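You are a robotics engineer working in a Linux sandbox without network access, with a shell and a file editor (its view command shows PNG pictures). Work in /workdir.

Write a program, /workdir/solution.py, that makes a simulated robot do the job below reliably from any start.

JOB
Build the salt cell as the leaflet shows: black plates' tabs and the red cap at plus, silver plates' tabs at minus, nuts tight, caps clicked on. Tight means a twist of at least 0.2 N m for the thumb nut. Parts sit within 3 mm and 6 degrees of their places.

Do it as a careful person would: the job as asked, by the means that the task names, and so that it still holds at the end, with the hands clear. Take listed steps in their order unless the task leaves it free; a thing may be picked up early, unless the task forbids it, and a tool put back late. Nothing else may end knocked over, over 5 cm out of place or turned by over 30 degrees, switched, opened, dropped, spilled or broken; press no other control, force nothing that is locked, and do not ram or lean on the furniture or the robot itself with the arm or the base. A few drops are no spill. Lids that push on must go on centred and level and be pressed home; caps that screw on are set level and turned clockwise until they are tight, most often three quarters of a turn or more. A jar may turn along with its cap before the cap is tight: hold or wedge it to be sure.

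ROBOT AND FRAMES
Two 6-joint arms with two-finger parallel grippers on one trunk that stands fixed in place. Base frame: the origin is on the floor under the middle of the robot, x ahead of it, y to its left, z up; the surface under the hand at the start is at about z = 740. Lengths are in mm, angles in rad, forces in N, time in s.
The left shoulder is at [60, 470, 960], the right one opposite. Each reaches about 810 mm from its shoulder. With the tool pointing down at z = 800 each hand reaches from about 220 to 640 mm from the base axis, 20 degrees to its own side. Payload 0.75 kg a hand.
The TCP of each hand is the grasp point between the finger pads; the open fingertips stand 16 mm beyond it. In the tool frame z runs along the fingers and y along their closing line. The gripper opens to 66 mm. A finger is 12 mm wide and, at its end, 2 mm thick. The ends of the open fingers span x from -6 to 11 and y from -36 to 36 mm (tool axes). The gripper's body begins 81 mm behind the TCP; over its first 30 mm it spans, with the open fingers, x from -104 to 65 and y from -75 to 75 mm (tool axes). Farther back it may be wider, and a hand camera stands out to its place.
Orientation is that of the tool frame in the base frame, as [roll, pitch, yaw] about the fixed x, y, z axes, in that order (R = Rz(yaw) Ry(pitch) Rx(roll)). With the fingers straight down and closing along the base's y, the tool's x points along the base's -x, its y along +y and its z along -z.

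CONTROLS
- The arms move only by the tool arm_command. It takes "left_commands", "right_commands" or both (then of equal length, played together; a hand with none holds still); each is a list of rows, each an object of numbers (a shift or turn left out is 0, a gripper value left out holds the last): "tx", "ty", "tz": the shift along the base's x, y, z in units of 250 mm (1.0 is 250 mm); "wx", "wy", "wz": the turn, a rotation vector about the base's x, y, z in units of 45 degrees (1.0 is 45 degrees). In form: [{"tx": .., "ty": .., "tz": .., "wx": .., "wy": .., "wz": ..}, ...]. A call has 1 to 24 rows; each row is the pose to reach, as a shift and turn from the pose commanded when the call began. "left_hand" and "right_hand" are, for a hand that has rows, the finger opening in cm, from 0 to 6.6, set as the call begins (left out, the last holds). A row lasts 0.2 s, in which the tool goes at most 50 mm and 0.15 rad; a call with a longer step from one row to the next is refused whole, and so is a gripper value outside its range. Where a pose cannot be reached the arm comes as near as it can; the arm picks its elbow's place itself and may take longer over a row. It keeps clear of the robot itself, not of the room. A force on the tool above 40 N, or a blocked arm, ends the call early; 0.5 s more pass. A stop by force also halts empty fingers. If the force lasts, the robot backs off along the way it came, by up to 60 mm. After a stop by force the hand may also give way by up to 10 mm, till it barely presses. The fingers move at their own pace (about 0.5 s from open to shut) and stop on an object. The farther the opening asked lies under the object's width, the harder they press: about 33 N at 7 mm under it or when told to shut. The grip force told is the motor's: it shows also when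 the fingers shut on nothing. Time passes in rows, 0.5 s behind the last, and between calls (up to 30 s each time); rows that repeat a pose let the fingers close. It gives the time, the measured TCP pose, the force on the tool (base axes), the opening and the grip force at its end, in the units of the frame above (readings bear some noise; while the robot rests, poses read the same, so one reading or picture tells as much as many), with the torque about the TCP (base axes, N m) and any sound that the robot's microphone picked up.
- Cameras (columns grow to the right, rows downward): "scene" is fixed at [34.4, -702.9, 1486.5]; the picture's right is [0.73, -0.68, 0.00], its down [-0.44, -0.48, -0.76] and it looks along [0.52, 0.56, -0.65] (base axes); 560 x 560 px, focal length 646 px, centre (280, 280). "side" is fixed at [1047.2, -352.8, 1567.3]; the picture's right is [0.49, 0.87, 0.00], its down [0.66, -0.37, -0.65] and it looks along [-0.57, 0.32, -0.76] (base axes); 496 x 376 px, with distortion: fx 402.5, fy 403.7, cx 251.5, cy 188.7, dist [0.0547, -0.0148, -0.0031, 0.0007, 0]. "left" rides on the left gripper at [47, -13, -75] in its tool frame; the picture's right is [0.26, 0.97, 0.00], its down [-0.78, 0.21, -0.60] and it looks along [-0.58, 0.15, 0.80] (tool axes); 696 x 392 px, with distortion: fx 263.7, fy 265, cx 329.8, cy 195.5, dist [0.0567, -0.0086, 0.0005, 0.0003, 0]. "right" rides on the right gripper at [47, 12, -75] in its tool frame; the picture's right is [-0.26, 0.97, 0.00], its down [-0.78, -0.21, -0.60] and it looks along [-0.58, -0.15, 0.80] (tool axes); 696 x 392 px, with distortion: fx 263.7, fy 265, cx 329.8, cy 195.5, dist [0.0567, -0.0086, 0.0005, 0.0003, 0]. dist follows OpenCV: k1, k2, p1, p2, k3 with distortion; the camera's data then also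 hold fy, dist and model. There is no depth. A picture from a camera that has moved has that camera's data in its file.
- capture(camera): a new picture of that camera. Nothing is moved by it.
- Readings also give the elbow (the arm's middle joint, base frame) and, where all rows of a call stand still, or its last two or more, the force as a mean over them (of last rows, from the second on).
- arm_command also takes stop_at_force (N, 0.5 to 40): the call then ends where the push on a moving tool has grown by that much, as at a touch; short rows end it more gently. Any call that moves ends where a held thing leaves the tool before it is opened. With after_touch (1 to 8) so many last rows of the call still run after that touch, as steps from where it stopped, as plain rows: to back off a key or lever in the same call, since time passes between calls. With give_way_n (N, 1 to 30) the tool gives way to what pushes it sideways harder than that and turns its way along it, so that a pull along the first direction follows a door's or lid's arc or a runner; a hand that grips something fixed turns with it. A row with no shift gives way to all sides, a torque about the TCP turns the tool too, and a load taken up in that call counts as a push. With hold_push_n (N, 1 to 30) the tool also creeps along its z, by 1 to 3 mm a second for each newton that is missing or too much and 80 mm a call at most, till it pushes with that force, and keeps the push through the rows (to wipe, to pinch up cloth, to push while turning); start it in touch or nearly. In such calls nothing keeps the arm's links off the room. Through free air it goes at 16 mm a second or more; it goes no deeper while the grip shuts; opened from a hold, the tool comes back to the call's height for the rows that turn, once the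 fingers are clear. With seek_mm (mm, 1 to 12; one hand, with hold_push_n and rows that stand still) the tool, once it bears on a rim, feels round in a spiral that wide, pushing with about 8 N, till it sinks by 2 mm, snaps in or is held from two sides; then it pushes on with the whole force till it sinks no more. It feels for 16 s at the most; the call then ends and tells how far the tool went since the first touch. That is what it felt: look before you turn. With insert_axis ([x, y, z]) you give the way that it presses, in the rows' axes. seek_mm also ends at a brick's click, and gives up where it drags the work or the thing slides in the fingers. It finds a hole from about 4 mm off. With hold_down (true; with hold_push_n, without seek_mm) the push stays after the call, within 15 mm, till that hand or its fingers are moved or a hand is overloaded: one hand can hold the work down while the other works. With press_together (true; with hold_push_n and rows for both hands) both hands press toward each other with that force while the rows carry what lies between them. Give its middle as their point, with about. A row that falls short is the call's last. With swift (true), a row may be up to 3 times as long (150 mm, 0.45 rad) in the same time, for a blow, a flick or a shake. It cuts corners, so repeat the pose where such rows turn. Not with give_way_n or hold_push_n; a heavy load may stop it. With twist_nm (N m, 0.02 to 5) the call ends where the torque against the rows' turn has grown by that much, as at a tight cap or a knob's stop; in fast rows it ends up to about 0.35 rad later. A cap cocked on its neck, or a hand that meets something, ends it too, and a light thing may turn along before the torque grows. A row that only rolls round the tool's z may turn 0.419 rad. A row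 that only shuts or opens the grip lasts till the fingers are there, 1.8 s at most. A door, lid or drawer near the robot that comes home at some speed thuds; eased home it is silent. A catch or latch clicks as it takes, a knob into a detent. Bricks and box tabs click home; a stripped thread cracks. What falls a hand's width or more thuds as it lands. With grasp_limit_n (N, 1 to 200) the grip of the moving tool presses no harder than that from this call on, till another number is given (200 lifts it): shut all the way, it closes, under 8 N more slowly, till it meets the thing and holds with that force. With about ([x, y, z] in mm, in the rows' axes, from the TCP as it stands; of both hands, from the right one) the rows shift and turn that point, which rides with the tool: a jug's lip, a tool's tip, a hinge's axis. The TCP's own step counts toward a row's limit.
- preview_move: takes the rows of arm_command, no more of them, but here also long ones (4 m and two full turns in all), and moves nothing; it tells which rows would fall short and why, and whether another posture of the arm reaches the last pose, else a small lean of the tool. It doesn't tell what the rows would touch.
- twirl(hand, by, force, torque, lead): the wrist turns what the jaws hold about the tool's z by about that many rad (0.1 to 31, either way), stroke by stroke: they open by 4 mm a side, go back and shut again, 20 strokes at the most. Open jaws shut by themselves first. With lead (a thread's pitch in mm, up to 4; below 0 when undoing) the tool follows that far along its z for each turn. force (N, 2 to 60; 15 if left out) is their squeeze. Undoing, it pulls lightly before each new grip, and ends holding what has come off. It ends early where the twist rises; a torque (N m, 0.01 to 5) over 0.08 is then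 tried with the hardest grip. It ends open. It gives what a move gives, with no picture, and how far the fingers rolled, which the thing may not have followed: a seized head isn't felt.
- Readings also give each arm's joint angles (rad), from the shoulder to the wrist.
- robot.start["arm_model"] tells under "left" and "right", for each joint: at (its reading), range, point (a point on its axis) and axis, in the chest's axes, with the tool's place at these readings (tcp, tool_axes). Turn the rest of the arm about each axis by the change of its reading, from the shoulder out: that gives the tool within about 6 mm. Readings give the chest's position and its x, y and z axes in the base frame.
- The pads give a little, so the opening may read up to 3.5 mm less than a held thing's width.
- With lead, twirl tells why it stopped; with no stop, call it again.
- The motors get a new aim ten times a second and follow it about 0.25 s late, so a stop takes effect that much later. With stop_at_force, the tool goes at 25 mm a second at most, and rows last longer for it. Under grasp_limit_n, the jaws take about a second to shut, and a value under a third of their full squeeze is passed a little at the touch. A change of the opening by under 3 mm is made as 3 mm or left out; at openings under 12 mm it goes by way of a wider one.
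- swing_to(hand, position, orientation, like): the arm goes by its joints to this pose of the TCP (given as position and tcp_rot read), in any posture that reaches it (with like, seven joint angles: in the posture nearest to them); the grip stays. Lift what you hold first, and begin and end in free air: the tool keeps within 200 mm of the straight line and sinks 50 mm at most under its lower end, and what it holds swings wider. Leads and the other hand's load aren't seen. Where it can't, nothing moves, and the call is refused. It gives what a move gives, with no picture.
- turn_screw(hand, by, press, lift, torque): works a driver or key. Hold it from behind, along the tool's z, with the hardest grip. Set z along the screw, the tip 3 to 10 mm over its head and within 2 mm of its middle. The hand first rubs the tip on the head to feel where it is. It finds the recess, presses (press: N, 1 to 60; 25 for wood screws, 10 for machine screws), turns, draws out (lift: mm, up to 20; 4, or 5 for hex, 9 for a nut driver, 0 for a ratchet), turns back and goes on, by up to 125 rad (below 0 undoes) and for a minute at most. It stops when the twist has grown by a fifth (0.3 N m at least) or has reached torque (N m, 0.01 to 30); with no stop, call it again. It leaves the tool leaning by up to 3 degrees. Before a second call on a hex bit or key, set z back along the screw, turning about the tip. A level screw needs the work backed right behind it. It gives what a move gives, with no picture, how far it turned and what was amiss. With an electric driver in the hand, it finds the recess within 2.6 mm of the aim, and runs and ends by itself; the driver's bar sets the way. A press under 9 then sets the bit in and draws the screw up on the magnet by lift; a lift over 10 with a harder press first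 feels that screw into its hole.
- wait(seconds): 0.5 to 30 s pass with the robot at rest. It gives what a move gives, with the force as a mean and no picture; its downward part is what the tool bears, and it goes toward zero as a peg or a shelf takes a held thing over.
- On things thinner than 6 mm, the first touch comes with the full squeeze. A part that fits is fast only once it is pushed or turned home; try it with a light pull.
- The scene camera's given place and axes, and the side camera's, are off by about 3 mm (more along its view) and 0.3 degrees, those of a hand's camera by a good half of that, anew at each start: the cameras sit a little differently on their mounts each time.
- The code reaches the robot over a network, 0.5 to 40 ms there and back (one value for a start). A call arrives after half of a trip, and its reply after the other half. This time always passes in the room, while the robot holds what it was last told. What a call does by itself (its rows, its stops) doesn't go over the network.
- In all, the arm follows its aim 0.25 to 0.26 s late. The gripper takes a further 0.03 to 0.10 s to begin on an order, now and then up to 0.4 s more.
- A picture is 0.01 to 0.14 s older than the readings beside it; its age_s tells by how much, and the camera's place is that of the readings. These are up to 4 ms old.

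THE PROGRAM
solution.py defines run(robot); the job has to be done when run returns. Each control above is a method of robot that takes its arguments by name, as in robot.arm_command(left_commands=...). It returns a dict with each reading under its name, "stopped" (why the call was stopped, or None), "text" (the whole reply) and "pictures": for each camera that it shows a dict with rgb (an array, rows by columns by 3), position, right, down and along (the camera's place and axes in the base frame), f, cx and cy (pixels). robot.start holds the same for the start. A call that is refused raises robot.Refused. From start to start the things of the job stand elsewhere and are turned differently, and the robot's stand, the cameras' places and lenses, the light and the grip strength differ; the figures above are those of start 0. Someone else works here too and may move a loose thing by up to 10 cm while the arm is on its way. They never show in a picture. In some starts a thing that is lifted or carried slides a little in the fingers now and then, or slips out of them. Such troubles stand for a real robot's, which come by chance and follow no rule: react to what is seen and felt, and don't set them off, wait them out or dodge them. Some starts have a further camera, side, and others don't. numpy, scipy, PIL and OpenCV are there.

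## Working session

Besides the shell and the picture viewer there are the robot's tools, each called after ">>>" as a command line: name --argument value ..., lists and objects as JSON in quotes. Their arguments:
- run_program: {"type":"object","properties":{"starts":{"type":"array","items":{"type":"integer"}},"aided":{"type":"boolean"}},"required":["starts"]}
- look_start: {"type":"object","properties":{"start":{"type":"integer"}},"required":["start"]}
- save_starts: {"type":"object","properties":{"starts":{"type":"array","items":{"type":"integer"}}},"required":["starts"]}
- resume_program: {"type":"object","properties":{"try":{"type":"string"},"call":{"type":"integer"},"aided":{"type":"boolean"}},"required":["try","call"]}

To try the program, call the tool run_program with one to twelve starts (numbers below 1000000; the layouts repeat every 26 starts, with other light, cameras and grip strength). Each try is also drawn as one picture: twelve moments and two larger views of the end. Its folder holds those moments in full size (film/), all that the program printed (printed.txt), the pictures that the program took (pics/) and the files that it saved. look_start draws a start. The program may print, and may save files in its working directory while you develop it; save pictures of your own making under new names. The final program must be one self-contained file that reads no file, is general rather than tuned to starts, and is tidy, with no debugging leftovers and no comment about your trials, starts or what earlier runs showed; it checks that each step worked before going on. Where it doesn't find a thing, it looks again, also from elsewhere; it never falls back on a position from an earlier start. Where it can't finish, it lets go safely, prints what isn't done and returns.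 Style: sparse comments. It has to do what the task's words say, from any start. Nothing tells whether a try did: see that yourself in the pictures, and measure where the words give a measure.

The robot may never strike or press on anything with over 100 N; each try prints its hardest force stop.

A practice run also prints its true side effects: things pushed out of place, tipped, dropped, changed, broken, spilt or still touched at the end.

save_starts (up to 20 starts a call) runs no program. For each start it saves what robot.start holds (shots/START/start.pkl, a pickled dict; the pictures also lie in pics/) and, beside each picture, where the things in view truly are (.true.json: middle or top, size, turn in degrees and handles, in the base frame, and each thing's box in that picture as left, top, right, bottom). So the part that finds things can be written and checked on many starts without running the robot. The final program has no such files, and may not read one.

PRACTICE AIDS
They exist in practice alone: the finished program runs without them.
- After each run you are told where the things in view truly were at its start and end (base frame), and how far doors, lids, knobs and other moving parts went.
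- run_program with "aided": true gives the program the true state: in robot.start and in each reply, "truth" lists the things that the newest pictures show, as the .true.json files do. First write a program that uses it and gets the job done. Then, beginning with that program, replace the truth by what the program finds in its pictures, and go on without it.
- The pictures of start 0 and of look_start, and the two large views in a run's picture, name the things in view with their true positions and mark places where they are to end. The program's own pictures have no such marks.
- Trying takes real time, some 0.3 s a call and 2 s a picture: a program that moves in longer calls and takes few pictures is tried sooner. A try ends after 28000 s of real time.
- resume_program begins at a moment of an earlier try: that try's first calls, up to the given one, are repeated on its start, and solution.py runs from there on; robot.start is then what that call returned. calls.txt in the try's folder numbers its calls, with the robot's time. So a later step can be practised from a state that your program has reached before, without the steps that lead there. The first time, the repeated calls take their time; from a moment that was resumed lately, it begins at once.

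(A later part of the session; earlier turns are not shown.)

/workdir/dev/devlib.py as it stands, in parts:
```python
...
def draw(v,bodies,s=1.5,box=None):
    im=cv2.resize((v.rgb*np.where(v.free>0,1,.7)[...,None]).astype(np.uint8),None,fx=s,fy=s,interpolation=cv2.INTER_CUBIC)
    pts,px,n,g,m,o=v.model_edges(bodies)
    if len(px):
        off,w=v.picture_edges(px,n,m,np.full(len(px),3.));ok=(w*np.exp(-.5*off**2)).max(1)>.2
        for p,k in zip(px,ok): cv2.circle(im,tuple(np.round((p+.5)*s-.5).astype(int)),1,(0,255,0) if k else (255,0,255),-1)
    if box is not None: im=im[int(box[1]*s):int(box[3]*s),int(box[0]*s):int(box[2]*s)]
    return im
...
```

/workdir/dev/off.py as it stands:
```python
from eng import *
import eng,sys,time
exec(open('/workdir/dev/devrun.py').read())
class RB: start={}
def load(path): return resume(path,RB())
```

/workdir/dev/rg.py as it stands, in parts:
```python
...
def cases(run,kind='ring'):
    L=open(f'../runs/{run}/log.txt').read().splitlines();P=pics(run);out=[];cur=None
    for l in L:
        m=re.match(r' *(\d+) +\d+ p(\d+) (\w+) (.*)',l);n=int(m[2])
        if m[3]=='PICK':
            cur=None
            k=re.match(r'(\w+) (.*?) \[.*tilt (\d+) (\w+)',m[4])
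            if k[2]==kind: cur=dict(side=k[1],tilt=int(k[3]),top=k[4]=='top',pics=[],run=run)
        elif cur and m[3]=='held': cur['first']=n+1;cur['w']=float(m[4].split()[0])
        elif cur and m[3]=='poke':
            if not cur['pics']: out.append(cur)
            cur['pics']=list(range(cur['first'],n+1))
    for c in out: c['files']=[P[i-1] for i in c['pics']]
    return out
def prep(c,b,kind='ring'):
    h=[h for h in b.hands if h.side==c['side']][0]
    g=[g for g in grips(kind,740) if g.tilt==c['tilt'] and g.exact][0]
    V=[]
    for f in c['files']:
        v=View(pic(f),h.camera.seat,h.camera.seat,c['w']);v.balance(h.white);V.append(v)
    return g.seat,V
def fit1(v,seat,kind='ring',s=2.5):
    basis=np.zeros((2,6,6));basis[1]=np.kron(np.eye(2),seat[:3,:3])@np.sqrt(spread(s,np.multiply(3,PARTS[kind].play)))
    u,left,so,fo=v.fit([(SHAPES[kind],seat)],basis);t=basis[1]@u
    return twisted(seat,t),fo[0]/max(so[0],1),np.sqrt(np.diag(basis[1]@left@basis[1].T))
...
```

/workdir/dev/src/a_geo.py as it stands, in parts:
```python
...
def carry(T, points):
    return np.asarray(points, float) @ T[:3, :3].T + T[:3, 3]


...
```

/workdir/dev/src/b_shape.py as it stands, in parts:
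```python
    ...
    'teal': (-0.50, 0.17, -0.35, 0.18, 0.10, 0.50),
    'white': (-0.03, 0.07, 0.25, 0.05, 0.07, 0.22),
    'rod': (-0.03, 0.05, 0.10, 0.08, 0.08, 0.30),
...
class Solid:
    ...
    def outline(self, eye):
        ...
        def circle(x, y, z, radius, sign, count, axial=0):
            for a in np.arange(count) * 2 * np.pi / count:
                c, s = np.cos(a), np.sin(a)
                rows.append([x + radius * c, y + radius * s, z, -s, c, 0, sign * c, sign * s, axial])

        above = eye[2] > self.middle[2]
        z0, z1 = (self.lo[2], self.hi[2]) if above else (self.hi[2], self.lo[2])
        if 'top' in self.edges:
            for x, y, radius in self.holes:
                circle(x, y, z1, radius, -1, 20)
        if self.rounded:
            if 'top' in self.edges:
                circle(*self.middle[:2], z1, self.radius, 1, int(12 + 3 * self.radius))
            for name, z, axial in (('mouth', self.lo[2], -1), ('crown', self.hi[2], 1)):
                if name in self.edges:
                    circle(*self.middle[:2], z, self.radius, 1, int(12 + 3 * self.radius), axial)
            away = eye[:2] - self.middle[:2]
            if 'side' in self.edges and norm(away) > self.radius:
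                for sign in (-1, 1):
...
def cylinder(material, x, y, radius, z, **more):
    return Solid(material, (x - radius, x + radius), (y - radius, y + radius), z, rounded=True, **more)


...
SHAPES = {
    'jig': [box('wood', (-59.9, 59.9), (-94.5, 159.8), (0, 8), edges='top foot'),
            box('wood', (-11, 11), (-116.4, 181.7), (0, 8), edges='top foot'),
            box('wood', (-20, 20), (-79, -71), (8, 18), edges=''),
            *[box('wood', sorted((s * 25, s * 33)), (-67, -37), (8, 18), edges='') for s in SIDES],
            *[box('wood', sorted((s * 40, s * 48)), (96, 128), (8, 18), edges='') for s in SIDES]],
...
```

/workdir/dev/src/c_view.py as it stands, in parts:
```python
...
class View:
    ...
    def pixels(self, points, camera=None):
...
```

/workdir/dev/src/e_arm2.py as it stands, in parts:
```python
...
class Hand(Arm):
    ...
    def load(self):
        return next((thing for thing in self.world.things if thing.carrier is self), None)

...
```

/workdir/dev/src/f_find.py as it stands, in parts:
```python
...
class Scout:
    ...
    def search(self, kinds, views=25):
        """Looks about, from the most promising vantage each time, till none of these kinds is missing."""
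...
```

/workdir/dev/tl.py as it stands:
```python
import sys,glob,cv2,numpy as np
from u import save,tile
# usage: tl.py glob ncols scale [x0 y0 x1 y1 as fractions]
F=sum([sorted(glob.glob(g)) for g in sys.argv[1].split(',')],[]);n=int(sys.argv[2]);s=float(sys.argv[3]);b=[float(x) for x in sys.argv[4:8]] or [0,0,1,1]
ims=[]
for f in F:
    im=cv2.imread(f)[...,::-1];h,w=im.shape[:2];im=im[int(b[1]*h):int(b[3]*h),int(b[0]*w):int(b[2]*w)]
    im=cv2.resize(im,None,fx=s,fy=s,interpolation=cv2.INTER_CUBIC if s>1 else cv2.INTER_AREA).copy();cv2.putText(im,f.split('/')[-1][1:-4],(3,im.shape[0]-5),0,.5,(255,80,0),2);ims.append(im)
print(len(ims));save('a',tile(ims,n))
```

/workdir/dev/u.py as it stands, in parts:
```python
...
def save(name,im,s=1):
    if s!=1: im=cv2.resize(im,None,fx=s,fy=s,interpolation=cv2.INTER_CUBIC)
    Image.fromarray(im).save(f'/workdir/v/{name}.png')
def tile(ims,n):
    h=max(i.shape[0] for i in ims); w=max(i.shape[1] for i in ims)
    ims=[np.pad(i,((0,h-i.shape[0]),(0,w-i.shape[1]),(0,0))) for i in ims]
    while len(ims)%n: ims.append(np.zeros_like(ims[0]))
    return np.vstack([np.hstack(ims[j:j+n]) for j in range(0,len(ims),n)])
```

```bash
cd /workdir/runs; cat > ../dev/nl.py <<'E'
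import sys,re,glob,numpy as np
for d in sorted(glob.glob(sys.argv[1])):
    row=''
    for l in open(d+'/log.txt'):
        if 'confirm nut' in l: row+='\n  N '
        elif ' idle ' in l: row+='i '
        elif ' stroke ' in l:
            v=np.array(re.search(r'\[(.*?)\]',l)[1].split(),float);row+='%d/%d '%(round(v.mean()*100),round(v.max()*100))
        elif 'TROUBLE the nut' in l: row+='X '
    print(d,row)
E
python ../dev/nl.py '038_start*'; grep -E "stroke|idle|TROUBLE|confirm nut" 038_start1/log.txt | cut -c1-120 | awk '$1>780 && $1<960'
```

```text
038_start1 
  N i -6/2 -8/10 -5/4 -20/-8 -10/-5 -14/0 -11/-3 -9/-2 -11/-1 -16/-8 -10/5 -12/-3 -15/-5 -12/-2 -6/0 7/18 10/27 13/28 8/20 11/19 11/19 7/19 8/17 14/24 12/23 15/34 17/29 
  N i -18/-12 -17/-14 -18/-6 -19/-4 -15/-3 -15/2 -10/0 -16/-4 -8/1 13/25 X i 10/30 9/33 10/40 12/34 14/32 13/35 i 11/21 19/39 13/20 11/17 16/28 12/25 11/20 13/33 11/28 9/19 7/24 6/26 9/27 12/41 8/26 8/25 10/31 8/26 10/27 8/25 8/31 11/33 9/27 5/21 10/38 8/36 6/24 5/25 7/23 11/34 11/29 10/32 9/40 8/35 10/37 8/32 10/35 8/29 8/25 10/47 8/30 8/25 4/27 8/26 8/21 7/21 8/24 8/16 6/23 5/18 9/15 6/15 5/12 6/14 13/23 7/13 6/18 5/14 7/10 3/10 7/14 11/23 6/17 7/13 10/24 7/14 6/14 20/40 3/8 9/17 7/16 12/24 7/15 4/11 6/20 9/19 5/20 9/16 10/20 9/19 14/23 11/20 16/25 14/23 19/36 11/21 12/25 19/34 X i 19/33 19/30 
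038_start14 
  N i -13/-6 -12/-1 -15/-11 -19/-10 7/35 14/36 X i X i 15/34 8/31 13/42 X i 13/38 X i X i X i 14/41 15/34 
  N i -8/5 0/14 -5/11 -5/19 17/43 X i 26/45 X i X i 24/46 29/59 i X i 26/45 26/45 
038_start19 
  N i -24/-15 -13/-3 -17/-10 -6/3 -11/-1 -5/2 -16/-4 -8/-1 -10/0 -6/5 -16/-10 -9/1 -18/-10 -18/-13 -11/1 8/22 22/34 20/35 
  N i -14/-1 -22/-10 -16/-9 -12/-5 -12/-5 -20/-15 -17/-9 -18/-7 -15/-5 -4/24 23/40 X i 15/48 X i 15/43 7/20 12/44 14/48 20/37 i 18/35 20/59 
038_start2 
  N i -14/-2 -14/-7 -12/0 -17/-3 -14/-3 -11/3 26/42 21/42 
  N i -15/-10 -8/10 -11/14 -14/-2 20/67 X i 31/61 33/60 i 19/46 15/43 
038_start22 
  N i -5/6 -6/1 -6/3 3/17 19/38 X i 16/36 20/32 
  N i -8/0 -4/12 -5/12 0/16 4/27 24/31 17/31 i 19/36 17/35 
038_start25 
038_start3 
  N i -11/14 -11/2 -13/6 -12/3 -11/2 8/41 X i 25/54 X i X i 21/44 X i 25/49 X i X i X i 14/25 19/28 15/34 
  N i -9/-4 -1/15 -10/-2 3/19 21/49 21/44 i 11/44 10/42 15/44 15/43 
038_start4 
  N i -6/3 -10/-6 -10/1 -11/-1 24/49 27/51 
  N i -8/2 5/20 -8/0 -1/18 25/39 30/49 i 32/48 22/39 
038_start5 
  N i -18/-10 -17/-9 -18/1 -18/-11 -4/15 17/42 10/36 10/27 12/27 17/37 
  N i -11/1 0/17 -13/-8 -1/26 28/52 X i X i 26/48 28/47 i X i 20/45 24/49 
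038_start6 X 
  N i -21/-15 -17/-8 -11/-9 -4/10 -14/-1 -18/-13 -12/-5 -3/4 -18/1 -21/-11 -6/1 -4/4 -9/-4 -5/3 -2/19 30/44 18/48 
  N i -6/6 -5/-1 -11/-2 -9/4 -9/3 -10/6 -15/-10 -15/-5 15/34 32/57 i 14/41 15/39 
038_start7 
  N i -13/9 -15/3 -12/11 -13/-4 -1/27 33/50 X i 27/43 X i 28/64 20/53 
  N i -5/4 -13/-1 -6/6 8/26 28/47 25/70 i 22/43 22/45 
038_start8 
  N i -13/-3 -6/7 -12/-2 -11/-1 -8/-4 -16/-10 7/29 14/34 15/35 
  N i -5/7 -3/0 -8/-3 -4/2 -1/29 20/33 12/26 16/25 X i 22/34 18/36 i 15/32 14/33 
 790 1435 p162 stroke 14 [-0.12 -0.24 -0.15 -0.24 -0.22 -0.12] 78.8 0.99 -61.0
 797 1447 p162 stroke 15 [-0.14 -0.18 -0.19 -0.21 -0.18 -0.14] 78.5 0.99 -61.0
 805 1461 p163 stroke 16 [-0.06 -0.11 -0.15 -0.29 -0.25 -0.23] 78.2 0.98 31.0
 812 1473 p163 stroke 17 [-0.04 -0.2  -0.18 -0.19 -0.23 -0.27] 77.9 0.98 31.0
 819 1485 p163 stroke 18 [-0.13 -0.21 -0.16 -0.21 -0.18 -0.03] 77.7 0.98 31.0
 827 1498 p164 stroke 19 [-0.08 -0.13 -0.25 -0.25 -0.19  0.02] 77.4 1.0 121.0
 834 1510 p164 stroke 20 [ 0.   -0.22 -0.14 -0.2  -0.05 -0.01] 77.5 1.0 121.0
 841 1522 p164 stroke 21 [-0.04 -0.12 -0.19 -0.17 -0.22 -0.23] 77.5 1.0 121.0
 849 1535 p165 stroke 22 [-0.02 -0.17 -0.1  -0.12 -0.05  0.01] 76.7 0.98 -149.0
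 856 1547 p165 stroke 23 [0.12 0.03 0.07 0.19 0.25 0.14] 77.5 0.98 -149.0
 866 1562 p166 TROUBLE the nut is not between the fingers
 876 1581 p167 idle [-0.11 -0.02 -0.06 -0.05 -0.03 -0.05]
 883 1593 p167 stroke 0 [-0.04  0.15  0.16  0.09 -0.09  0.3 ] 77.1 0.95 55.0
 891 1606 p168 stroke 1 [ 0.16 -0.13  0.1   0.08 -0.02  0.33] 76.7 0.97 43.0
 898 1618 p168 stroke 2 [ 0.21 -0.14  0.16  0.06 -0.09  0.4 ] 77.5 0.97 43.0
 905 1630 p168 stroke 3 [ 0.2  -0.02  0.13  0.05  0.    0.34] 77.5 0.97 43.0
 913 1643 p169 stroke 4 [ 0.32 -0.09  0.23  0.09  0.05  0.23] 76.5 0.99 39.0
 920 1655 p169 stroke 5 [ 0.23 -0.14  0.13  0.19  0.04  0.35] 77.5 0.99 39.0
 933 1675 p171 idle [ 0.02 -0.04 -0.08 -0.08 -0.1  -0.08]
 940 1685 p171 stroke 0 [0.16 0.14 0.21 0.08 0.03 0.03] 77.2 0.96 -123.0
 948 1696 p172 stroke 1 [0.17 0.39 0.32 0.09 0.05 0.11] 77.3 0.96 -124.0
 955 1706 p172 stroke 2 [0.09 0.14 0.2  0.11 0.13 0.11] 77.5 0.96 -124.0
```

```bash
cd /workdir/runs; cat > ../dev/nl2.py <<'E'
import sys,re,glob,numpy as np
for d in sorted(glob.glob(sys.argv[1])):
    row='';S=None
    for l in open(d+'/log.txt'):
        if 'confirm nut' in l: row+='\n  N ';S=[];n=0
        elif S is None: continue
        elif ' idle ' in l:
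            n+=1
            if n==2: S=None
        elif ' stroke ' in l:
            v=np.array(re.search(r'\[(.*?)\]',l)[1].split(),float)
            if len(S)>=2: u=v-np.median(S[:3],0);row+='%d/%d '%(round(u.mean()*100),round(u.max()*100))
            S.append(v)
        elif 'TROUBLE the nut' in l: row+='X '
    print(d,row)
E
python ../dev/nl2.py '038_start*'
```

```text
038_start1 
  N 3/14 -12/-4 -2/2 -7/15 -4/4 -2/6 -4/11 -9/7 -3/11 -5/12 -8/10 -5/9 1/9 14/33 17/42 20/38 15/31 18/33 18/25 14/25 15/23 21/31 19/33 22/32 24/33 
  N 0/10 -1/8 2/11 3/16 7/17 1/8 10/17 31/47 X 
038_start14 
  N -3/8 -5/1 21/46 27/49 X 
  N -1/6 0/13 22/39 X 
038_start19 
  N 1/12 12/23 7/20 13/18 2/17 10/15 8/20 12/20 2/6 9/17 0/10 0/8 7/16 26/43 40/49 38/54 
  N 2/8 5/13 4/12 -3/2 0/14 -1/7 1/18 12/41 39/57 X 
038_start2 
  N 3/12 -3/7 -1/6 3/12 40/53 34/56 
  N 0/16 -4/1 30/76 X 
038_start22 
  N -1/1 9/16 25/45 X 
  N 1/6 5/15 9/15 30/46 22/29 
038_start25 
038_start3 
  N -2/7 0/8 1/15 20/51 X 
  N -5/-1 12/21 30/56 30/51 
038_start4 
  N -2/6 -3/5 33/59 36/61 
  N -6/9 5/19 30/51 36/69 
038_start5 
  N 0/21 1/10 15/36 36/62 29/56 29/54 31/45 36/58 
  N -8/0 9/25 38/64 X 
038_start6 
  N 8/15 12/33 2/10 -2/8 5/18 13/27 -1/11 -4/12 10/24 12/26 8/13 12/26 15/30 46/58 35/62 
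  N -5/-1 -1/16 -2/11 -2/8 -7/2 -7/2 23/35 40/58 
038_start7 
  N 2/9 1/6 13/26 47/63 X 
  N 3/20 18/35 37/48 34/70 
038_start8 
  N -2/10 -1/8 2/8 -6/0 17/38 24/45 25/46 
  N -4/0 2/7 5/34 26/37 18/31 22/30 X 
```

```bash
cd /workdir/runs; grep -v ' det ' 038_start25/log.txt | awk '$1>=296 && $1<=385' | cut -c1-130; echo; grep -v ' det ' 038_start5/log.txt | awk '$1>=765 && $1<=825' | cut -c1-130
```

```text
 301  538 p87 PICK right ring [390.  39. 740.] -> [ 558. -137.  801.] cost 0.1 tilt 35 top
 305  549 p88 down 0.5 [-1.34  0.14  0.45]
 307  552 p88 held 16.0 [-0.67  0.    0.23 -0.    0.01 -0.  ]
 313  559 p91 poke 0 [1.4  1.28 3.01] [1.85 0.4  6.93] [0. 0.] 0.51
 316  563 p92 poke 1 [2.51 2.38 7.  ] [2.64 1.3  9.98] [-0.74 -0.16] 0.5
 319  566 p93 poke 2 [-0.29 -0.88 -5.54] [ 1.65 -1.21 -4.02] [-1.8  -0.68] 0.51
 320  568 p93 on [ 2.52 -1.21 -5.41]
 323  572 p94 poke 3 [ 0.76 -1.45 -1.5 ] [ 1.91 -0.75 -1.5 ] [-2.46 -0.2 ] 0.49
 328  578 p96 poke 4 [-0.13  3.31 10.69] [-0.36  3.58 10.77] [-3.22  0.11] 0.55
 331  582 p97 poke 5 [ 0.36  3.07 10.52] [ 0.4   2.93 11.06] [-3.08 -1.09] 0.5
 334  586 p98 poke 6 [-0.81  1.45 11.43] [-1.05  1.34 10.75] [-3.23 -2.27] 0.48
 337  590 p99 poke 7 [-0.06 -2.22 -0.9 ] [ 1.11 -1.88  0.95] [-2.81 -2.81] 0.55
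 342  595 p101 poke 8 [-0.17 -1.56 -1.29] [ 0.9  -1.77 -0.44] [-3.26 -2.06] 0.53
 345  599 p102 poke 9 [-0.62  2.53 11.43] [-2.56  3.1  10.49] [-3.62 -1.35] 0.51
 348  603 p103 poke 10 [-0.19 -1.66 -3.32] [ 0.7  -1.48 -1.74] [-2.59 -2.55] 0.5
 351  607 p104 poke 11 [-1.04 -1.28 -2.89] [ 0.87 -0.89 -2.88] [-2.87 -1.95] 0.5
 356  612 p106 poke 12 [-0.95 -0.79 -1.88] [ 0.69 -0.39 -3.15] [-3.22 -1.6 ] 0.49
 359  617 p107 poke 13 [-0.37  0.09 10.67] [-0.9   0.02  9.36] [-3.49 -1.44] 0.51
 362  621 p108 poke 14 [-0.57  1.82  8.93] [-0.77  1.51  7.71] [-3.13 -1.45] 0.48
 365  625 p109 poke 15 [0.66 0.86 7.55] [0.58 0.7  6.71] [-2.82 -2.05] 0.53
 366  627 p109 TROUBLE the ring does not go on
 372  635 p111 PICK right ring [ 430. -179.  740.] -> [ 554. -138.  802.] cost 0.2 tilt 35 top
 375  639 p112 down 1.6 [-0.21  0.5   1.56]
 377  642 p112 held 15.6 [-1.62 -0.    0.33  0.    0.02  0.  ]
 383  648 p115 poke 0 [2.22 3.24 5.36] [2.41 3.23 6.06] [0. 0.] 0.59

 768 1511 p158 PICK left red cap [440.  81. 748.] -> [577.  17. 797.] cost 2.6 tilt 30 under
 770 1514 p159 TROUBLE the red cap is not where it was
 772 1519 p160 PICK left red cap [414.  74. 748.] -> [577.  16. 798.] cost 5.6 tilt 22 under
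 775 1530 p161 mouth red cap 0.65 0.83
 777 1533 p161 down 2.2 [-0.95 -0.62 -1.6 ]
 779 1536 p161 held 14.4 [ 0.4 -0.  -2.3  0.   0.4  0. ]
 785 1544 p164 poke 0 [ 0.99 -0.22 -5.91] [ 0.85 -0.26 -5.95] [0. 0.] 0.93
 788 1547 p165 confirm red cap 27 1.0 [ 21.46 120.64  59.33]
 793 1557 p166 press 5 [-9.   4.8  9.3] 
 794 1558 p166 press 9 [-4.3 -1.7 12.1] 
 795 1559 p166 press 13 [-3.1 -1.9 16.7] 
 796 1560 p166 press 17 [-0.9 -0.2 18.1] 
 797 1562 p166 press 21 [ 6.4 -7.9 20.2] 
 798 1563 p166 press 25 [ 10.2 -10.2  21.6] 
 799 1564 p166 press 29 [ 7.2 -6.8 26.9] 
 800 1565 p166 press 33 [ 13.6 -15.2  30.7] 
 804 1569 p167 snapped [ 21.43 120.64  59.11] 1.0
 804 1569 p167 TROUBLE the red cap has not clicked
 809 1579 p168 press 5 [-3.7 -2.1  8.5] 
 810 1581 p168 press 9 [ 0.8 -8.3 10.4] 
 811 1582 p168 press 13 [-0.8 -5.1 15.8] 
 812 1583 p168 press 17 [ 2.  -5.4 17.2] 
 813 1584 p168 press 21 [ 10.6 -13.9  18.3] 
 814 1585 p168 press 25 [ 5.2 -4.6 23.8] 
 815 1586 p168 press 29 [ 7.7 -8.1 26.7] 
 816 1587 p168 press 33 [ 13.4 -14.7  28.3] 
 820 1592 p169 snapped [ 21.38 120.61  59.55] 0.9993270390346717
 820 1592 p169 TROUBLE the red cap has not clicked
 825 1602 p170 press 5 [-4.9 -1.5  8.3] 
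```

```bash
cd /workdir/dev; python tl.py '../runs/038_start25/d08[79]_v.jpg,../runs/038_start25/d09[0136]_v.jpg' 2 1.1;  grep -v ' det ' ../runs/038_start25/log.txt | awk '$1>=255 && $1<=301' | cut -c1-130
```

```text
6
 256  461 p75 confirm silver plate 133 1.0 [-0.64 -0.12 57.8 ]
 256  461 p75 PICK left ring [460. 268. 740.] -> [430.  40. 740.] cost 0.2 tilt 30 under
 260  470 p76 down 1.3 [ 0.02 -0.17  1.28]
 262  473 p76 held 16.0 [ 0.67  0.    1.12 -0.    0.02  0.  ]
 268  481 p78 PICK right ring [430.  39. 740.] -> [556. -58. 801.] cost 0.3 tilt 35 top
 272  491 p79 down 0.9 [-0.1  -0.44  0.9 ]
 274  494 p79 held 16.7 [-1.48 -0.    0.94  0.   -0.38  0.  ]
 280  501 p82 poke 0 [1.57 2.6  4.71] [1.02 2.39 4.1 ] [0. 0.] 0.51
 283  505 p83 poke 1 [-0.39 -0.24 -2.88] [ 0.28  0.5  -7.75] [-0.41 -0.96] 0.66
 284  506 p83 on [  0.37   0.28 -13.48]
 285  508 p83 low [ 1.13 40.   65.89]
 288  511 p84 confirm ring 45 0.68 [-0.26 39.22 59.87]
 288  511 p84 PICK left ring [702. 150. 740.] -> [390.  40. 740.] cost 12.2 tilt 49 under
 293  525 p85 down 1.0 [-0.75 -0.12  1.02]
 295  528 p85 held 16.7 [ 1.3   0.    0.97 -0.    0.27  0.  ]
 301  538 p87 PICK right ring [390.  39. 740.] -> [ 558. -137.  801.] cost 0.1 tilt 35 top
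```

View /workdir/v/a.png

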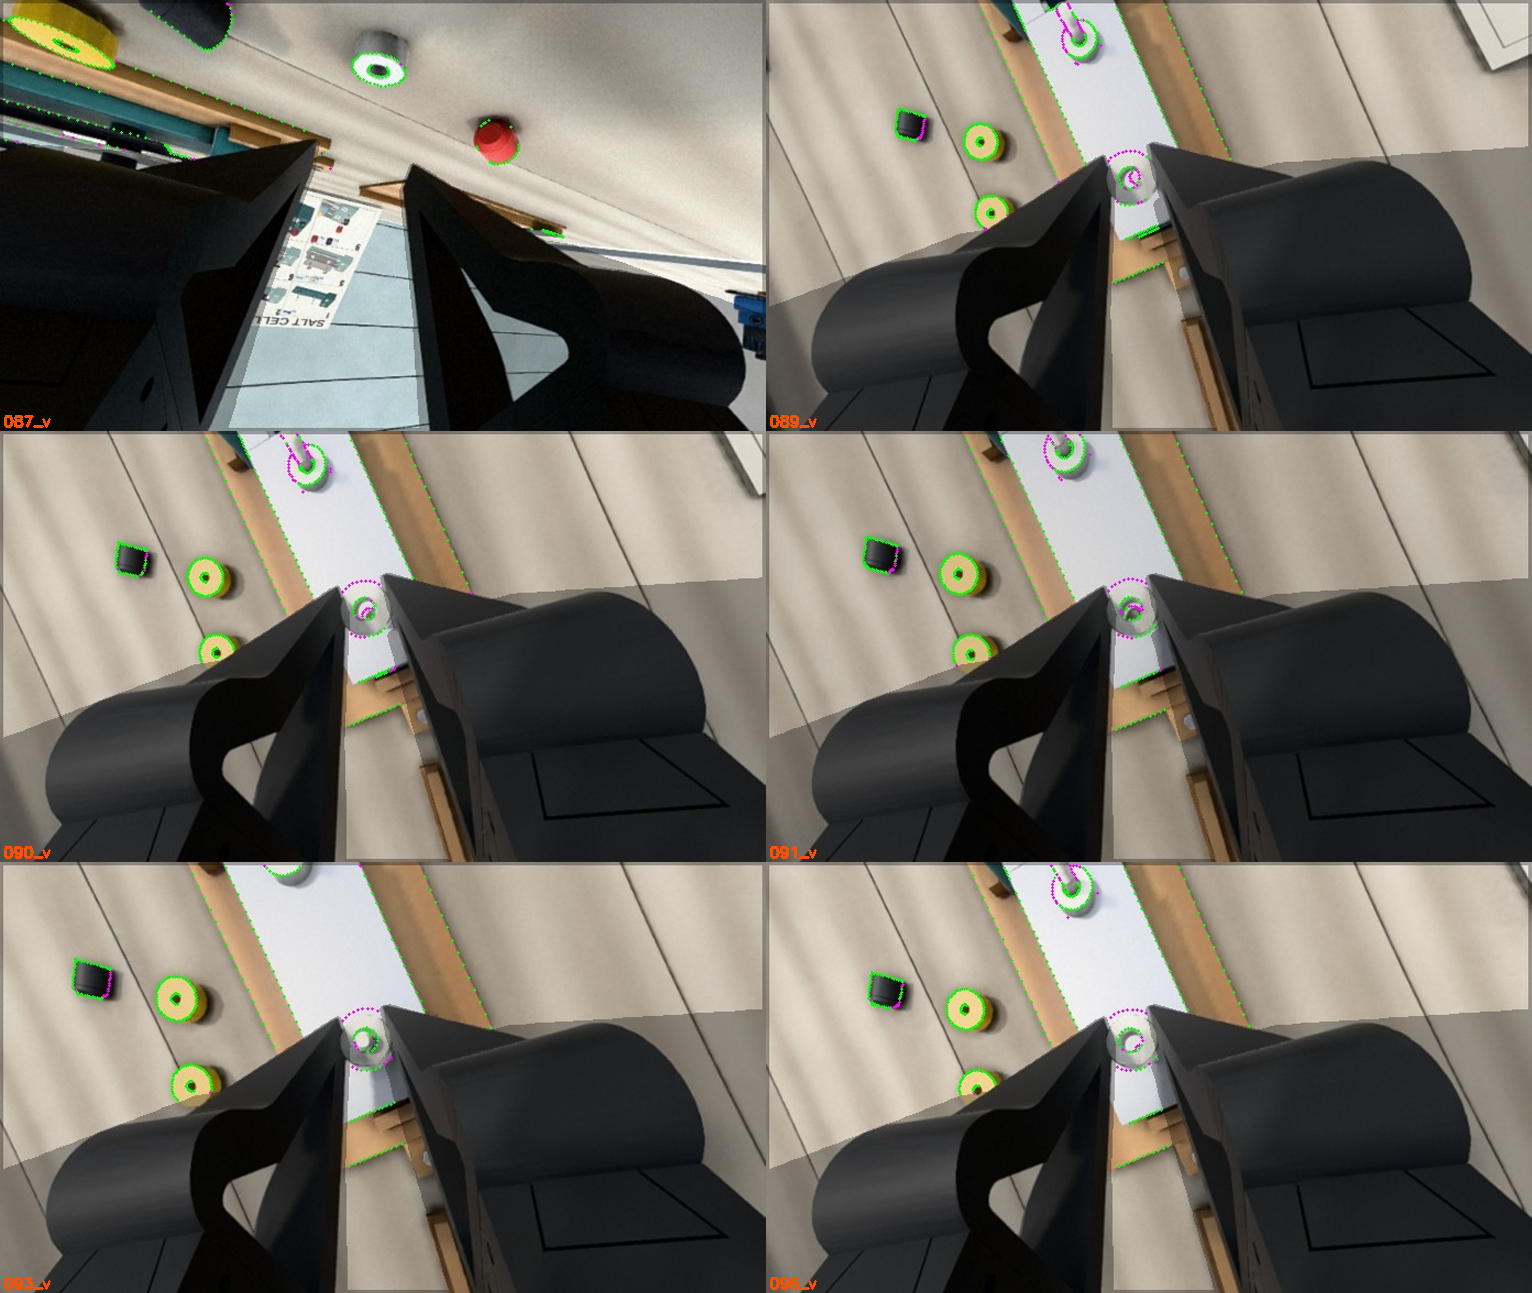

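```bash
cd /workdir/dev; python - <<'E'
s=open('src/b_shape.py').read()
a='''                circle(x, y, z1, radius, -1, 20)
'''
s=s.replace(a,'''                for z in (z1, z0)[:1 + ('bore' in self.edges)]:
                    circle(x, y, z, radius, -1, 20)
''');open('src/b_shape.py','w').write(s)
s=open('rg.py').read()
s=s.replace("cur['pics']=list(range(cur['first'],n+1))","cur['pics']=list(range(cur['first'],n+1))").replace("        elif cur and m[3]=='held'","        elif m[3]=='TROUBLE': cur=None\n        elif cur and m[3]=='held'")
open('rg.py','w').write(s)
E
cat > rg2.py <<'E'
from rg import *
D=[]
for run in [os.path.basename(p) for p in sorted(glob.glob('../runs/038_*'))]:
    b=load(f'../runs/{run}/cal.pkl');k=0
    for c in cases(run):
        c['files']=c['files'][:2]
        try: D.append((*prep(c,b),run,k//2%2))
        except Exception as e: print(run,e)
        k+=1
def score(tag,s=2.5):
    for bg in (0,1):
        S=[];M=[]
        for seat,V,run,g in D:
            if g!=bg: continue
            r=[fit1(v,seat,s=s) for v in V[:2]];M+=[carry(inv(seat),T[:3,3]) for T,_,_ in r];S+=[s for _,s,_ in r]
        print(tag,['black','silver'][bg],'share %.2f low %.2f'%(np.mean(S),np.percentile(S,5)),'mean',np.mean(M,0),'across',np.std(M,0),'max',np.abs(M).max(0))
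for e,r in (('top',3.5),('top bore',3.5),('top bore',3.3),('top bore',3.7),('top bore mouth',3.5)):
    SHAPES['ring'][0]=cylinder('white',0,0,9,(0,8),holes=[(0,0,r)],edges=e);score(e+str(r))
SHAPES['ring'][0]=cylinder('white',0,0,9,(0,8),holes=[(0,0,3.5)],edges='top bore')
ims=[]
for seat,V,run,g in D:
    if g and len(ims)<35 and run[-2:] in('25','14','t2','t7','t1','19'):
        px=V[0].pixels(carry(seat,[0,0,8])).astype(int)
        ims.append(draw(V[0],[(SHAPES['ring'],fit1(V[0],seat)[0])],2.5,(px[0]-38,px[1]-38,px[0]+38,px[1]+38))[:188,:188])
save('a',tile(ims,7))
E
python rg2.py
```

```text
top3.5 black share 0.86 low 0.68 mean [ 0.02  0.38 -1.18] across [0.4  1.09 1.08] max [1.19 2.68 4.55]
top3.5 silver share 0.75 low 0.54 mean [ 0.    0.05 -0.32] across [0.5  0.95 1.29] max [1.6  2.73 3.29]
top bore3.5 black share 0.85 low 0.65 mean [-0.01  0.41 -1.26] across [0.38 1.09 1.06] max [1.2  2.66 4.54]
top bore3.5 silver share 0.72 low 0.55 mean [-0.04  0.08 -0.38] across [0.47 0.96 1.3 ] max [1.58 2.83 3.31]
top bore3.3 black share 0.84 low 0.62 mean [ 0.05  0.33 -0.73] across [0.37 1.08 1.06] max [1.14 2.64 4.24]
top bore3.3 silver share 0.70 low 0.48 mean [ 0.02  0.02 -0.06] across [0.48 1.02 1.11] max [1.64 2.88 3.52]
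top bore3.7 black share 0.85 low 0.65 mean [-0.08  0.48 -1.51] across [0.44 1.08 1.01] max [1.37 2.65 4.28]
top bore3.7 silver share 0.73 low 0.55 mean [-0.17  0.19 -0.88] across [0.49 0.95 1.14] max [1.57 2.7  3.79]
top bore mouth3.5 black share 0.85 low 0.65 mean [ 0.    0.38 -1.16] across [0.37 1.09 1.02] max [1.12 2.66 3.71]
top bore mouth3.5 silver share 0.72 low 0.55 mean [-0.04  0.08 -0.38] across [0.47 0.96 1.28] max [1.58 2.83 3.02]
```

View /workdir/v/a.png

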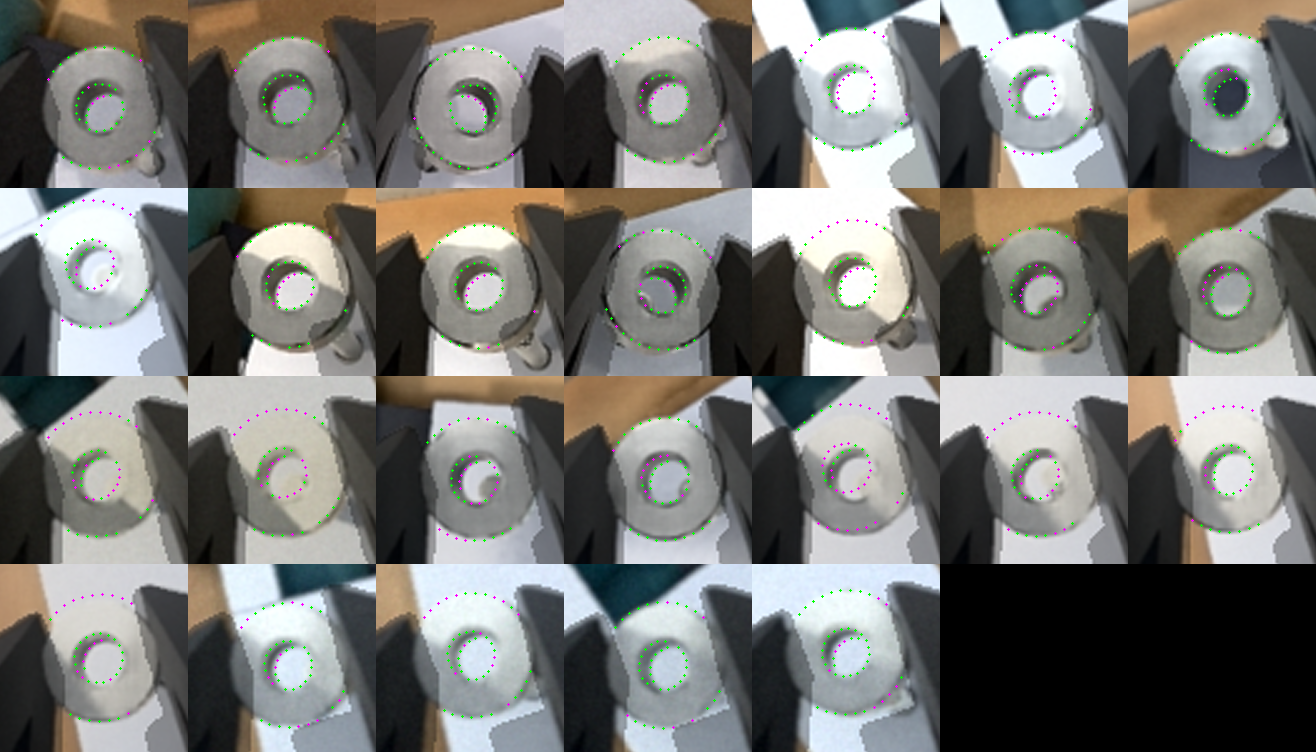

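```bash
cd /workdir/dev; cp src_037/b_shape.py src/b_shape.py; sed -i "s/'white': (-0.03, 0.07, 0.25, 0.05, 0.07, 0.22),/'white': (-0.04, 0.06, 0.05, 0.05, 0.07, 0.45),/" src/b_shape.py; cd ../runs; for d in 038_*; do echo $d $(grep -E "press.*snap|PICK.*cap.*79[0-9]\.\]|snapped" $d/log.txt | awk '/PICK/{p=$5" "$(NF-1)" "$NF} /press/{printf "%s F%s %s %s %s | ", p, $5,$6,$7,$8$9}'); done; grep -h mouth 038_*/log.txt | awk '{print $5,$7,$8}' | sort | tr '\n' ';'; cd ../dev;  python tl.py '../runs/038_start5/d16[4-7]_v.jpg' 2 1.1
```

```text
038_start1 left 30 under F17 [ 2.1 -0.317.5] | left 22 under F13 [-0.4 0.1 15.9]snap |
038_start14 right 30 under F17 [ 4.6 5.416.4] | left 30 under F21 [ 2.1 -8.121.8] |
038_start19 left 30 under F13 [ 4.5 -1.912.2] | left 22 under F13 [-1.8 0.2 15.8]snap |
038_start2 left 30 under F17 [ 3.2 -6.218.5] | right 30 under F17 [-0.6 1.8 19.6]snap |
038_start22 right 30 under F13 [ 2.2 5.515.8] | right 30 under F13 [-9.6 -7.1 18.8]snap |
038_start25
038_start3 right 30 under F21 [ 4.6 6.621.9] | left 30 under F17 [-3.8 1.8 17.8]snap |
038_start4 right 30 under F13 [ 2.4 3.114.4] | right 22 under F13 [-2.2 -0.7 15.4]snap |
038_start5
038_start6 left 30 under F17 [ 0.5 0.616.6] | left 30 under F13 [-1.7 3.1 15.3]snap |
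038_start7 right 30 under F13 [ 1.4 3.316.2] | right 22 under F17 [-6.2 -5.8 21.3]snap |
038_start8 left 30 under F13 [ 4.1 -2.416.1] | right 22 under F17 [-4.9 -5.1 21.1]snap |
black -0.02 0.94;black -0.05 0.93;black -0.41 0.18;black -0.53 0.19;black -0.55 0.26;black 0.27 0.97;black 0.28 0.92;black 0.65 0.78;black 0.65 0.85;black 0.66 0.81;black 0.66 0.89;black 0.67 0.87;black 0.72 0.74;black 0.72 0.79;black 0.72 0.85;black 0.72 0.9;black 0.73 0.86;black 0.74 0.89;red -0.41 0.37;red -0.42 0.6;red -0.54 0.32;red -0.54 0.41;red -0.55 0.4;red 0.17 0.97;red 0.18 0.97;red 0.64 0.94;red 0.65 0.39;red 0.65 0.83;red 0.72 0.8;red 0.72 0.8;red 0.72 0.88;red 0.72 0.91;red 0.73 0.76;red 0.73 0.9;red 0.73 0.96;red 0.74 0.74;red 0.74 0.91;red 0.75 0.89;4
```

View /workdir/v/a.png

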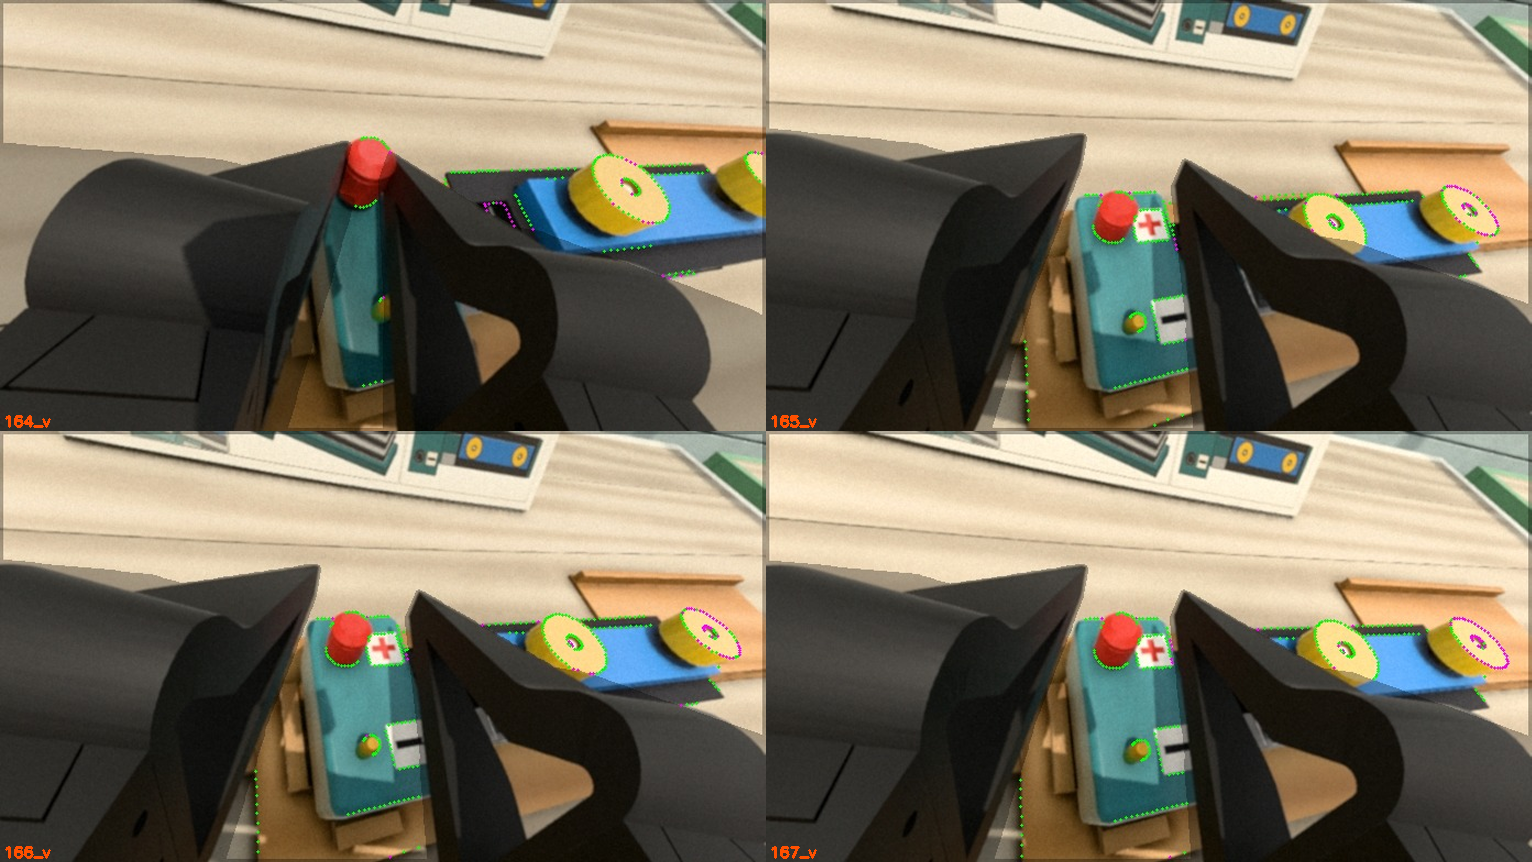

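```bash
cd /workdir/runs; grep -v ' det ' 038_start14/log.txt | awk '$1>=190 && $1<=245' | cut -c1-130; echo; cat 038_start6/log.txt | awk '$1>=859 && $1<=900' | cut -c1-130; echo; cat 038_start1/log.txt | awk '$1>=1638 && $1<=1740' | cut -c1-130
```

```text
 191  333 p63 poke 10 [-0.79 -1.08  4.72] [-1.42 -0.31  5.16] [-3.31 -0.63] 0.28
 194  336 p64 poke 11 [-0.8   0.55  8.06] [-1.11 -0.6   7.74] [-2.74 -0.51] 0.27
 199  342 p66 poke 12 [-1.81  1.26 -2.04] [1.91 1.02 0.84] [-2.3  -0.27] 0.33
 202  345 p67 poke 13 [-2.85 -0.01 -9.4 ] [ 0.96  1.78 -5.99] [-3.06 -0.68] 0.24
 203  347 p67 on [ -2.24  -0.14 -16.31]
 204  349 p67 low [ 0.55 42.54 58.9 ]
 206  351 p68 low [ 0.41 47.86 61.79]
 208  353 p69 low [ 0.09 47.43 62.83]
 212  355 p71 confirm ring 7 0.0 [-0.   39.98 39.97]
 215  363 p72 confirm ring 42 0.17 [ 0.14 40.08 40.05]
 217  367 p73 confirm ring 43 0.09 [ 0.11 40.18 40.09]
 219  372 p74 confirm ring 43 0.13 [ 0.13 40.11 40.12]
 219  372 p74 TROUBLE the ring is not in its place
 221  376 p75 PICK right ring [ 430. -200.  740.] -> [ 556. -113.  781.] cost 0.4 tilt 35 top
 225  384 p76 down 2.0 [-0.81  0.73 -0.07]
 227  386 p76 held 16.3 [-0.71 -0.   -0.54  0.   -0.35  0.  ]
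 233  393 p79 poke 0 [1.36 1.28 0.08] [1.18 0.85 0.81] [0. 0.] 0.64
 236  396 p80 poke 1 [ 0.98 -0.42 -7.16] [ 0.7  -1.19 -4.64] [-0.47 -0.34] 0.57
 237  398 p80 on [ -0.62  -0.34 -14.23]
 238  400 p80 low [ 0.49 40.   43.69]
 241  403 p81 confirm ring 33 0.82 [-0.13 40.17 39.9 ]
 241  403 p81 PICK right ring [ 525. -497.  740.] -> [ 556. -193.  781.] cost 0.2 tilt 35 top
 244  409 p82 down 1.3 [-0.2   0.23  1.35]

 860 1623 p173 snapped [ 20.83 120.6   58.35] 0.9500470029826253
 860 1623 p173 drag [-12.94  48.3    0.  ] -6.117003687603466 [-0.97  0.96  1.24  1.33  0.64  0.44] [19.46 22.45 23.48]
 863 1639 p174 TROUBLE the black cap is not where it was
 865 1643 p175 det black cap 0.52 1.00 [518.  53. 748.]
 865 1643 p175 drag [-12.94  48.3    0.  ] -5.791863931296774 [-0.95  0.91  1.4   1.64  0.67  2.23] [12.38 17.46 18.41]
 867 1652 p176 TROUBLE the black cap is not where it was
 869 1656 p177 det black cap 0.53 0.98 [518.  54. 748.]
 869 1656 p177 drag [-12.94  48.3    0.  ] -5.8241465638998475 [-0.95  0.91  1.4   1.63  0.67  2.23] [12.34 17.39 18.41]
 871 1665 p178 TROUBLE the black cap is not where it was
 873 1669 p179 det black cap 0.52 1.00 [518.  54. 748.]
 873 1669 p179 drag [-12.94  48.3    0.  ] -5.828756309012396 [-0.95  0.91  1.4   1.63  0.67  2.23] [12.39 17.44 18.41]
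 875 1678 p180 TROUBLE the black cap is not where it was
 877 1682 p181 det black cap 0.54 1.00 [518.  53. 748.]
 877 1682 p181 drag [-12.94  48.3    0.  ] -5.833828396931727 [-0.95  0.91  1.4   1.63  0.67  2.23] [12.34 17.28 18.41]
 879 1691 p182 TROUBLE the black cap is not where it was
 881 1695 p183 det black cap 0.56 1.00 [518.  53. 748.]
 881 1695 p183 drag [-12.94  48.3    0.  ] -5.843749319028154 [-0.95  0.91  1.4   1.63  0.67  2.23] [12.22 17.09 18.41]
 887 1711 p185 dragged [-11.65  47.87  -0.  ] 0.003999455309708101
 887 1711 p185 TROUBLE the black cap did not come along
 889 1715 p186 det black cap 0.58 1.00 [516.  65. 748.]
 889 1715 p186 PICK left black cap [516.  65. 748.] -> [450. 150. 748.] cost 8.2 tilt 22 under
 891 1721 p187 mouth black cap -0.55 0.26
 892 1723 p187 down -0.2 [-0.09  0.16 -0.25]
 894 1726 p187 held 14.4 [-0.4  -0.   -0.05 -0.   -0.15  0.  ]

1638 2652 p212 snapped [ 21.04 120.34  58.52] 0.9746294103681502
1638 2652 p212 PICK right black cap [471. -53. 748.] -> [ 273. -170.  748.] cost 1.0 tilt 39 top
1641 2662 p213 mouth black cap -0.05 0.93
1642 2664 p213 down 0.9 [0.51 0.73 0.92]
1644 2667 p213 held 14.4 [-1.59 -0.    0.29 -0.   -0.37  0.  ]
1651 2680 p215 PICK left black cap [ 274. -170.  748.] -> [580.  61. 798.] cost 3.9 tilt 30 under
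1655 2691 p216 mouth black cap 0.73 0.86
1657 2694 p216 down 8.5 [ 3.5  -4.96  3.91]
1659 2697 p216 held 14.0 [ 8.12 -0.    0.26 -0.    1.5   0.  ]
1666 2709 p219 poke 0 [ 2.79 -1.11 -0.38] [ 2.5  -1.25 -0.47] [0. 0.] 0.91
1669 2713 p220 poke 1 [ 0.83 -1.66 -2.7 ] [ 1.07 -1.6  -2.47] [-1.   0.5] 0.86
1672 2717 p221 poke 2 [ 0.27 -0.56 -3.52] [ 0.51 -1.01 -3.32] [-1.43  1.14] 0.85
1675 2721 p222 poke 3 [-0.07 -0.19 -2.  ] [ 0.73 -0.63 -1.66] [-1.63  1.55] 0.85
1680 2726 p224 poke 4 [ 0.46 -0.04 -0.86] [ 0.51 -0.34 -1.08] [-1.93  1.8 ] 0.85
1683 2729 p225 poke 5 [ 1.06  0.25 -0.59] [ 1.02 -0.   -0.48] [-2.13  1.93] 0.85
1686 2733 p226 poke 6 [ 0.44  0.34 -0.39] [ 0.49  0.22 -0.32] [-2.54  1.93] 0.85
1689 2737 p227 poke 7 [0.16 0.93 0.45] [-0.11  0.94  0.51] [-2.74  1.85] 0.85
1694 2742 p229 poke 8 [ 0.22 -0.25 -1.16] [-0.01 -0.45 -1.08] [-2.7   1.47] 0.87
1697 2745 p230 poke 9 [ 0.7   0.26 -0.32] [ 0.63  0.28 -0.29] [-2.69  1.65] 0.85
1700 2749 p231 poke 10 [-0.15 -0.06 -0.74] [-0.02 -0.1  -0.5 ] [-2.94  1.53] 0.87
1703 2753 p232 poke 11 [-0.05 -0.02 -0.33] [-0.25 -0.05 -0.33] [-2.94  1.58] 0.86
1708 2757 p234 poke 12 [-0.18 -0.62 -1.51] [-0.32 -0.79 -1.35] [-2.84  1.59] 0.88
1711 2761 p235 poke 13 [-0.34 -0.76 -1.02] [-0.39 -0.64 -1.22] [-2.71  1.91] 0.87
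1714 2765 p236 poke 14 [-0.16  0.41 -0.34] [ 0.01  0.3  -0.08] [-2.56  2.17] 0.85
1717 2769 p237 poke 15 [-0.26 -0.64 -1.2 ] [-0.42 -0.73 -1.26] [-2.56  2.05] 0.85
1718 2770 p237 TROUBLE the black cap does not go on
1725 2784 p239 PICK left black cap [490.  68. 748.] -> [579.  63. 798.] cost 2.1 tilt 22 under
1727 2786 p240 mouth black cap 0.66 0.89
1728 2788 p240 down 0.9 [ 0.37 -0.97  0.87]
1730 2791 p240 held 14.4 [ 1.62  0.    1.02  0.    0.21 -0.  ]
1736 2800 p243 poke 0 [ 0.62  0.15 -7.62] [ 0.51 -0.32 -7.66] [0. 0.] 0.96
1739 2803 p244 confirm black cap 27 0.94 [-20.96 120.65  58.94]
```

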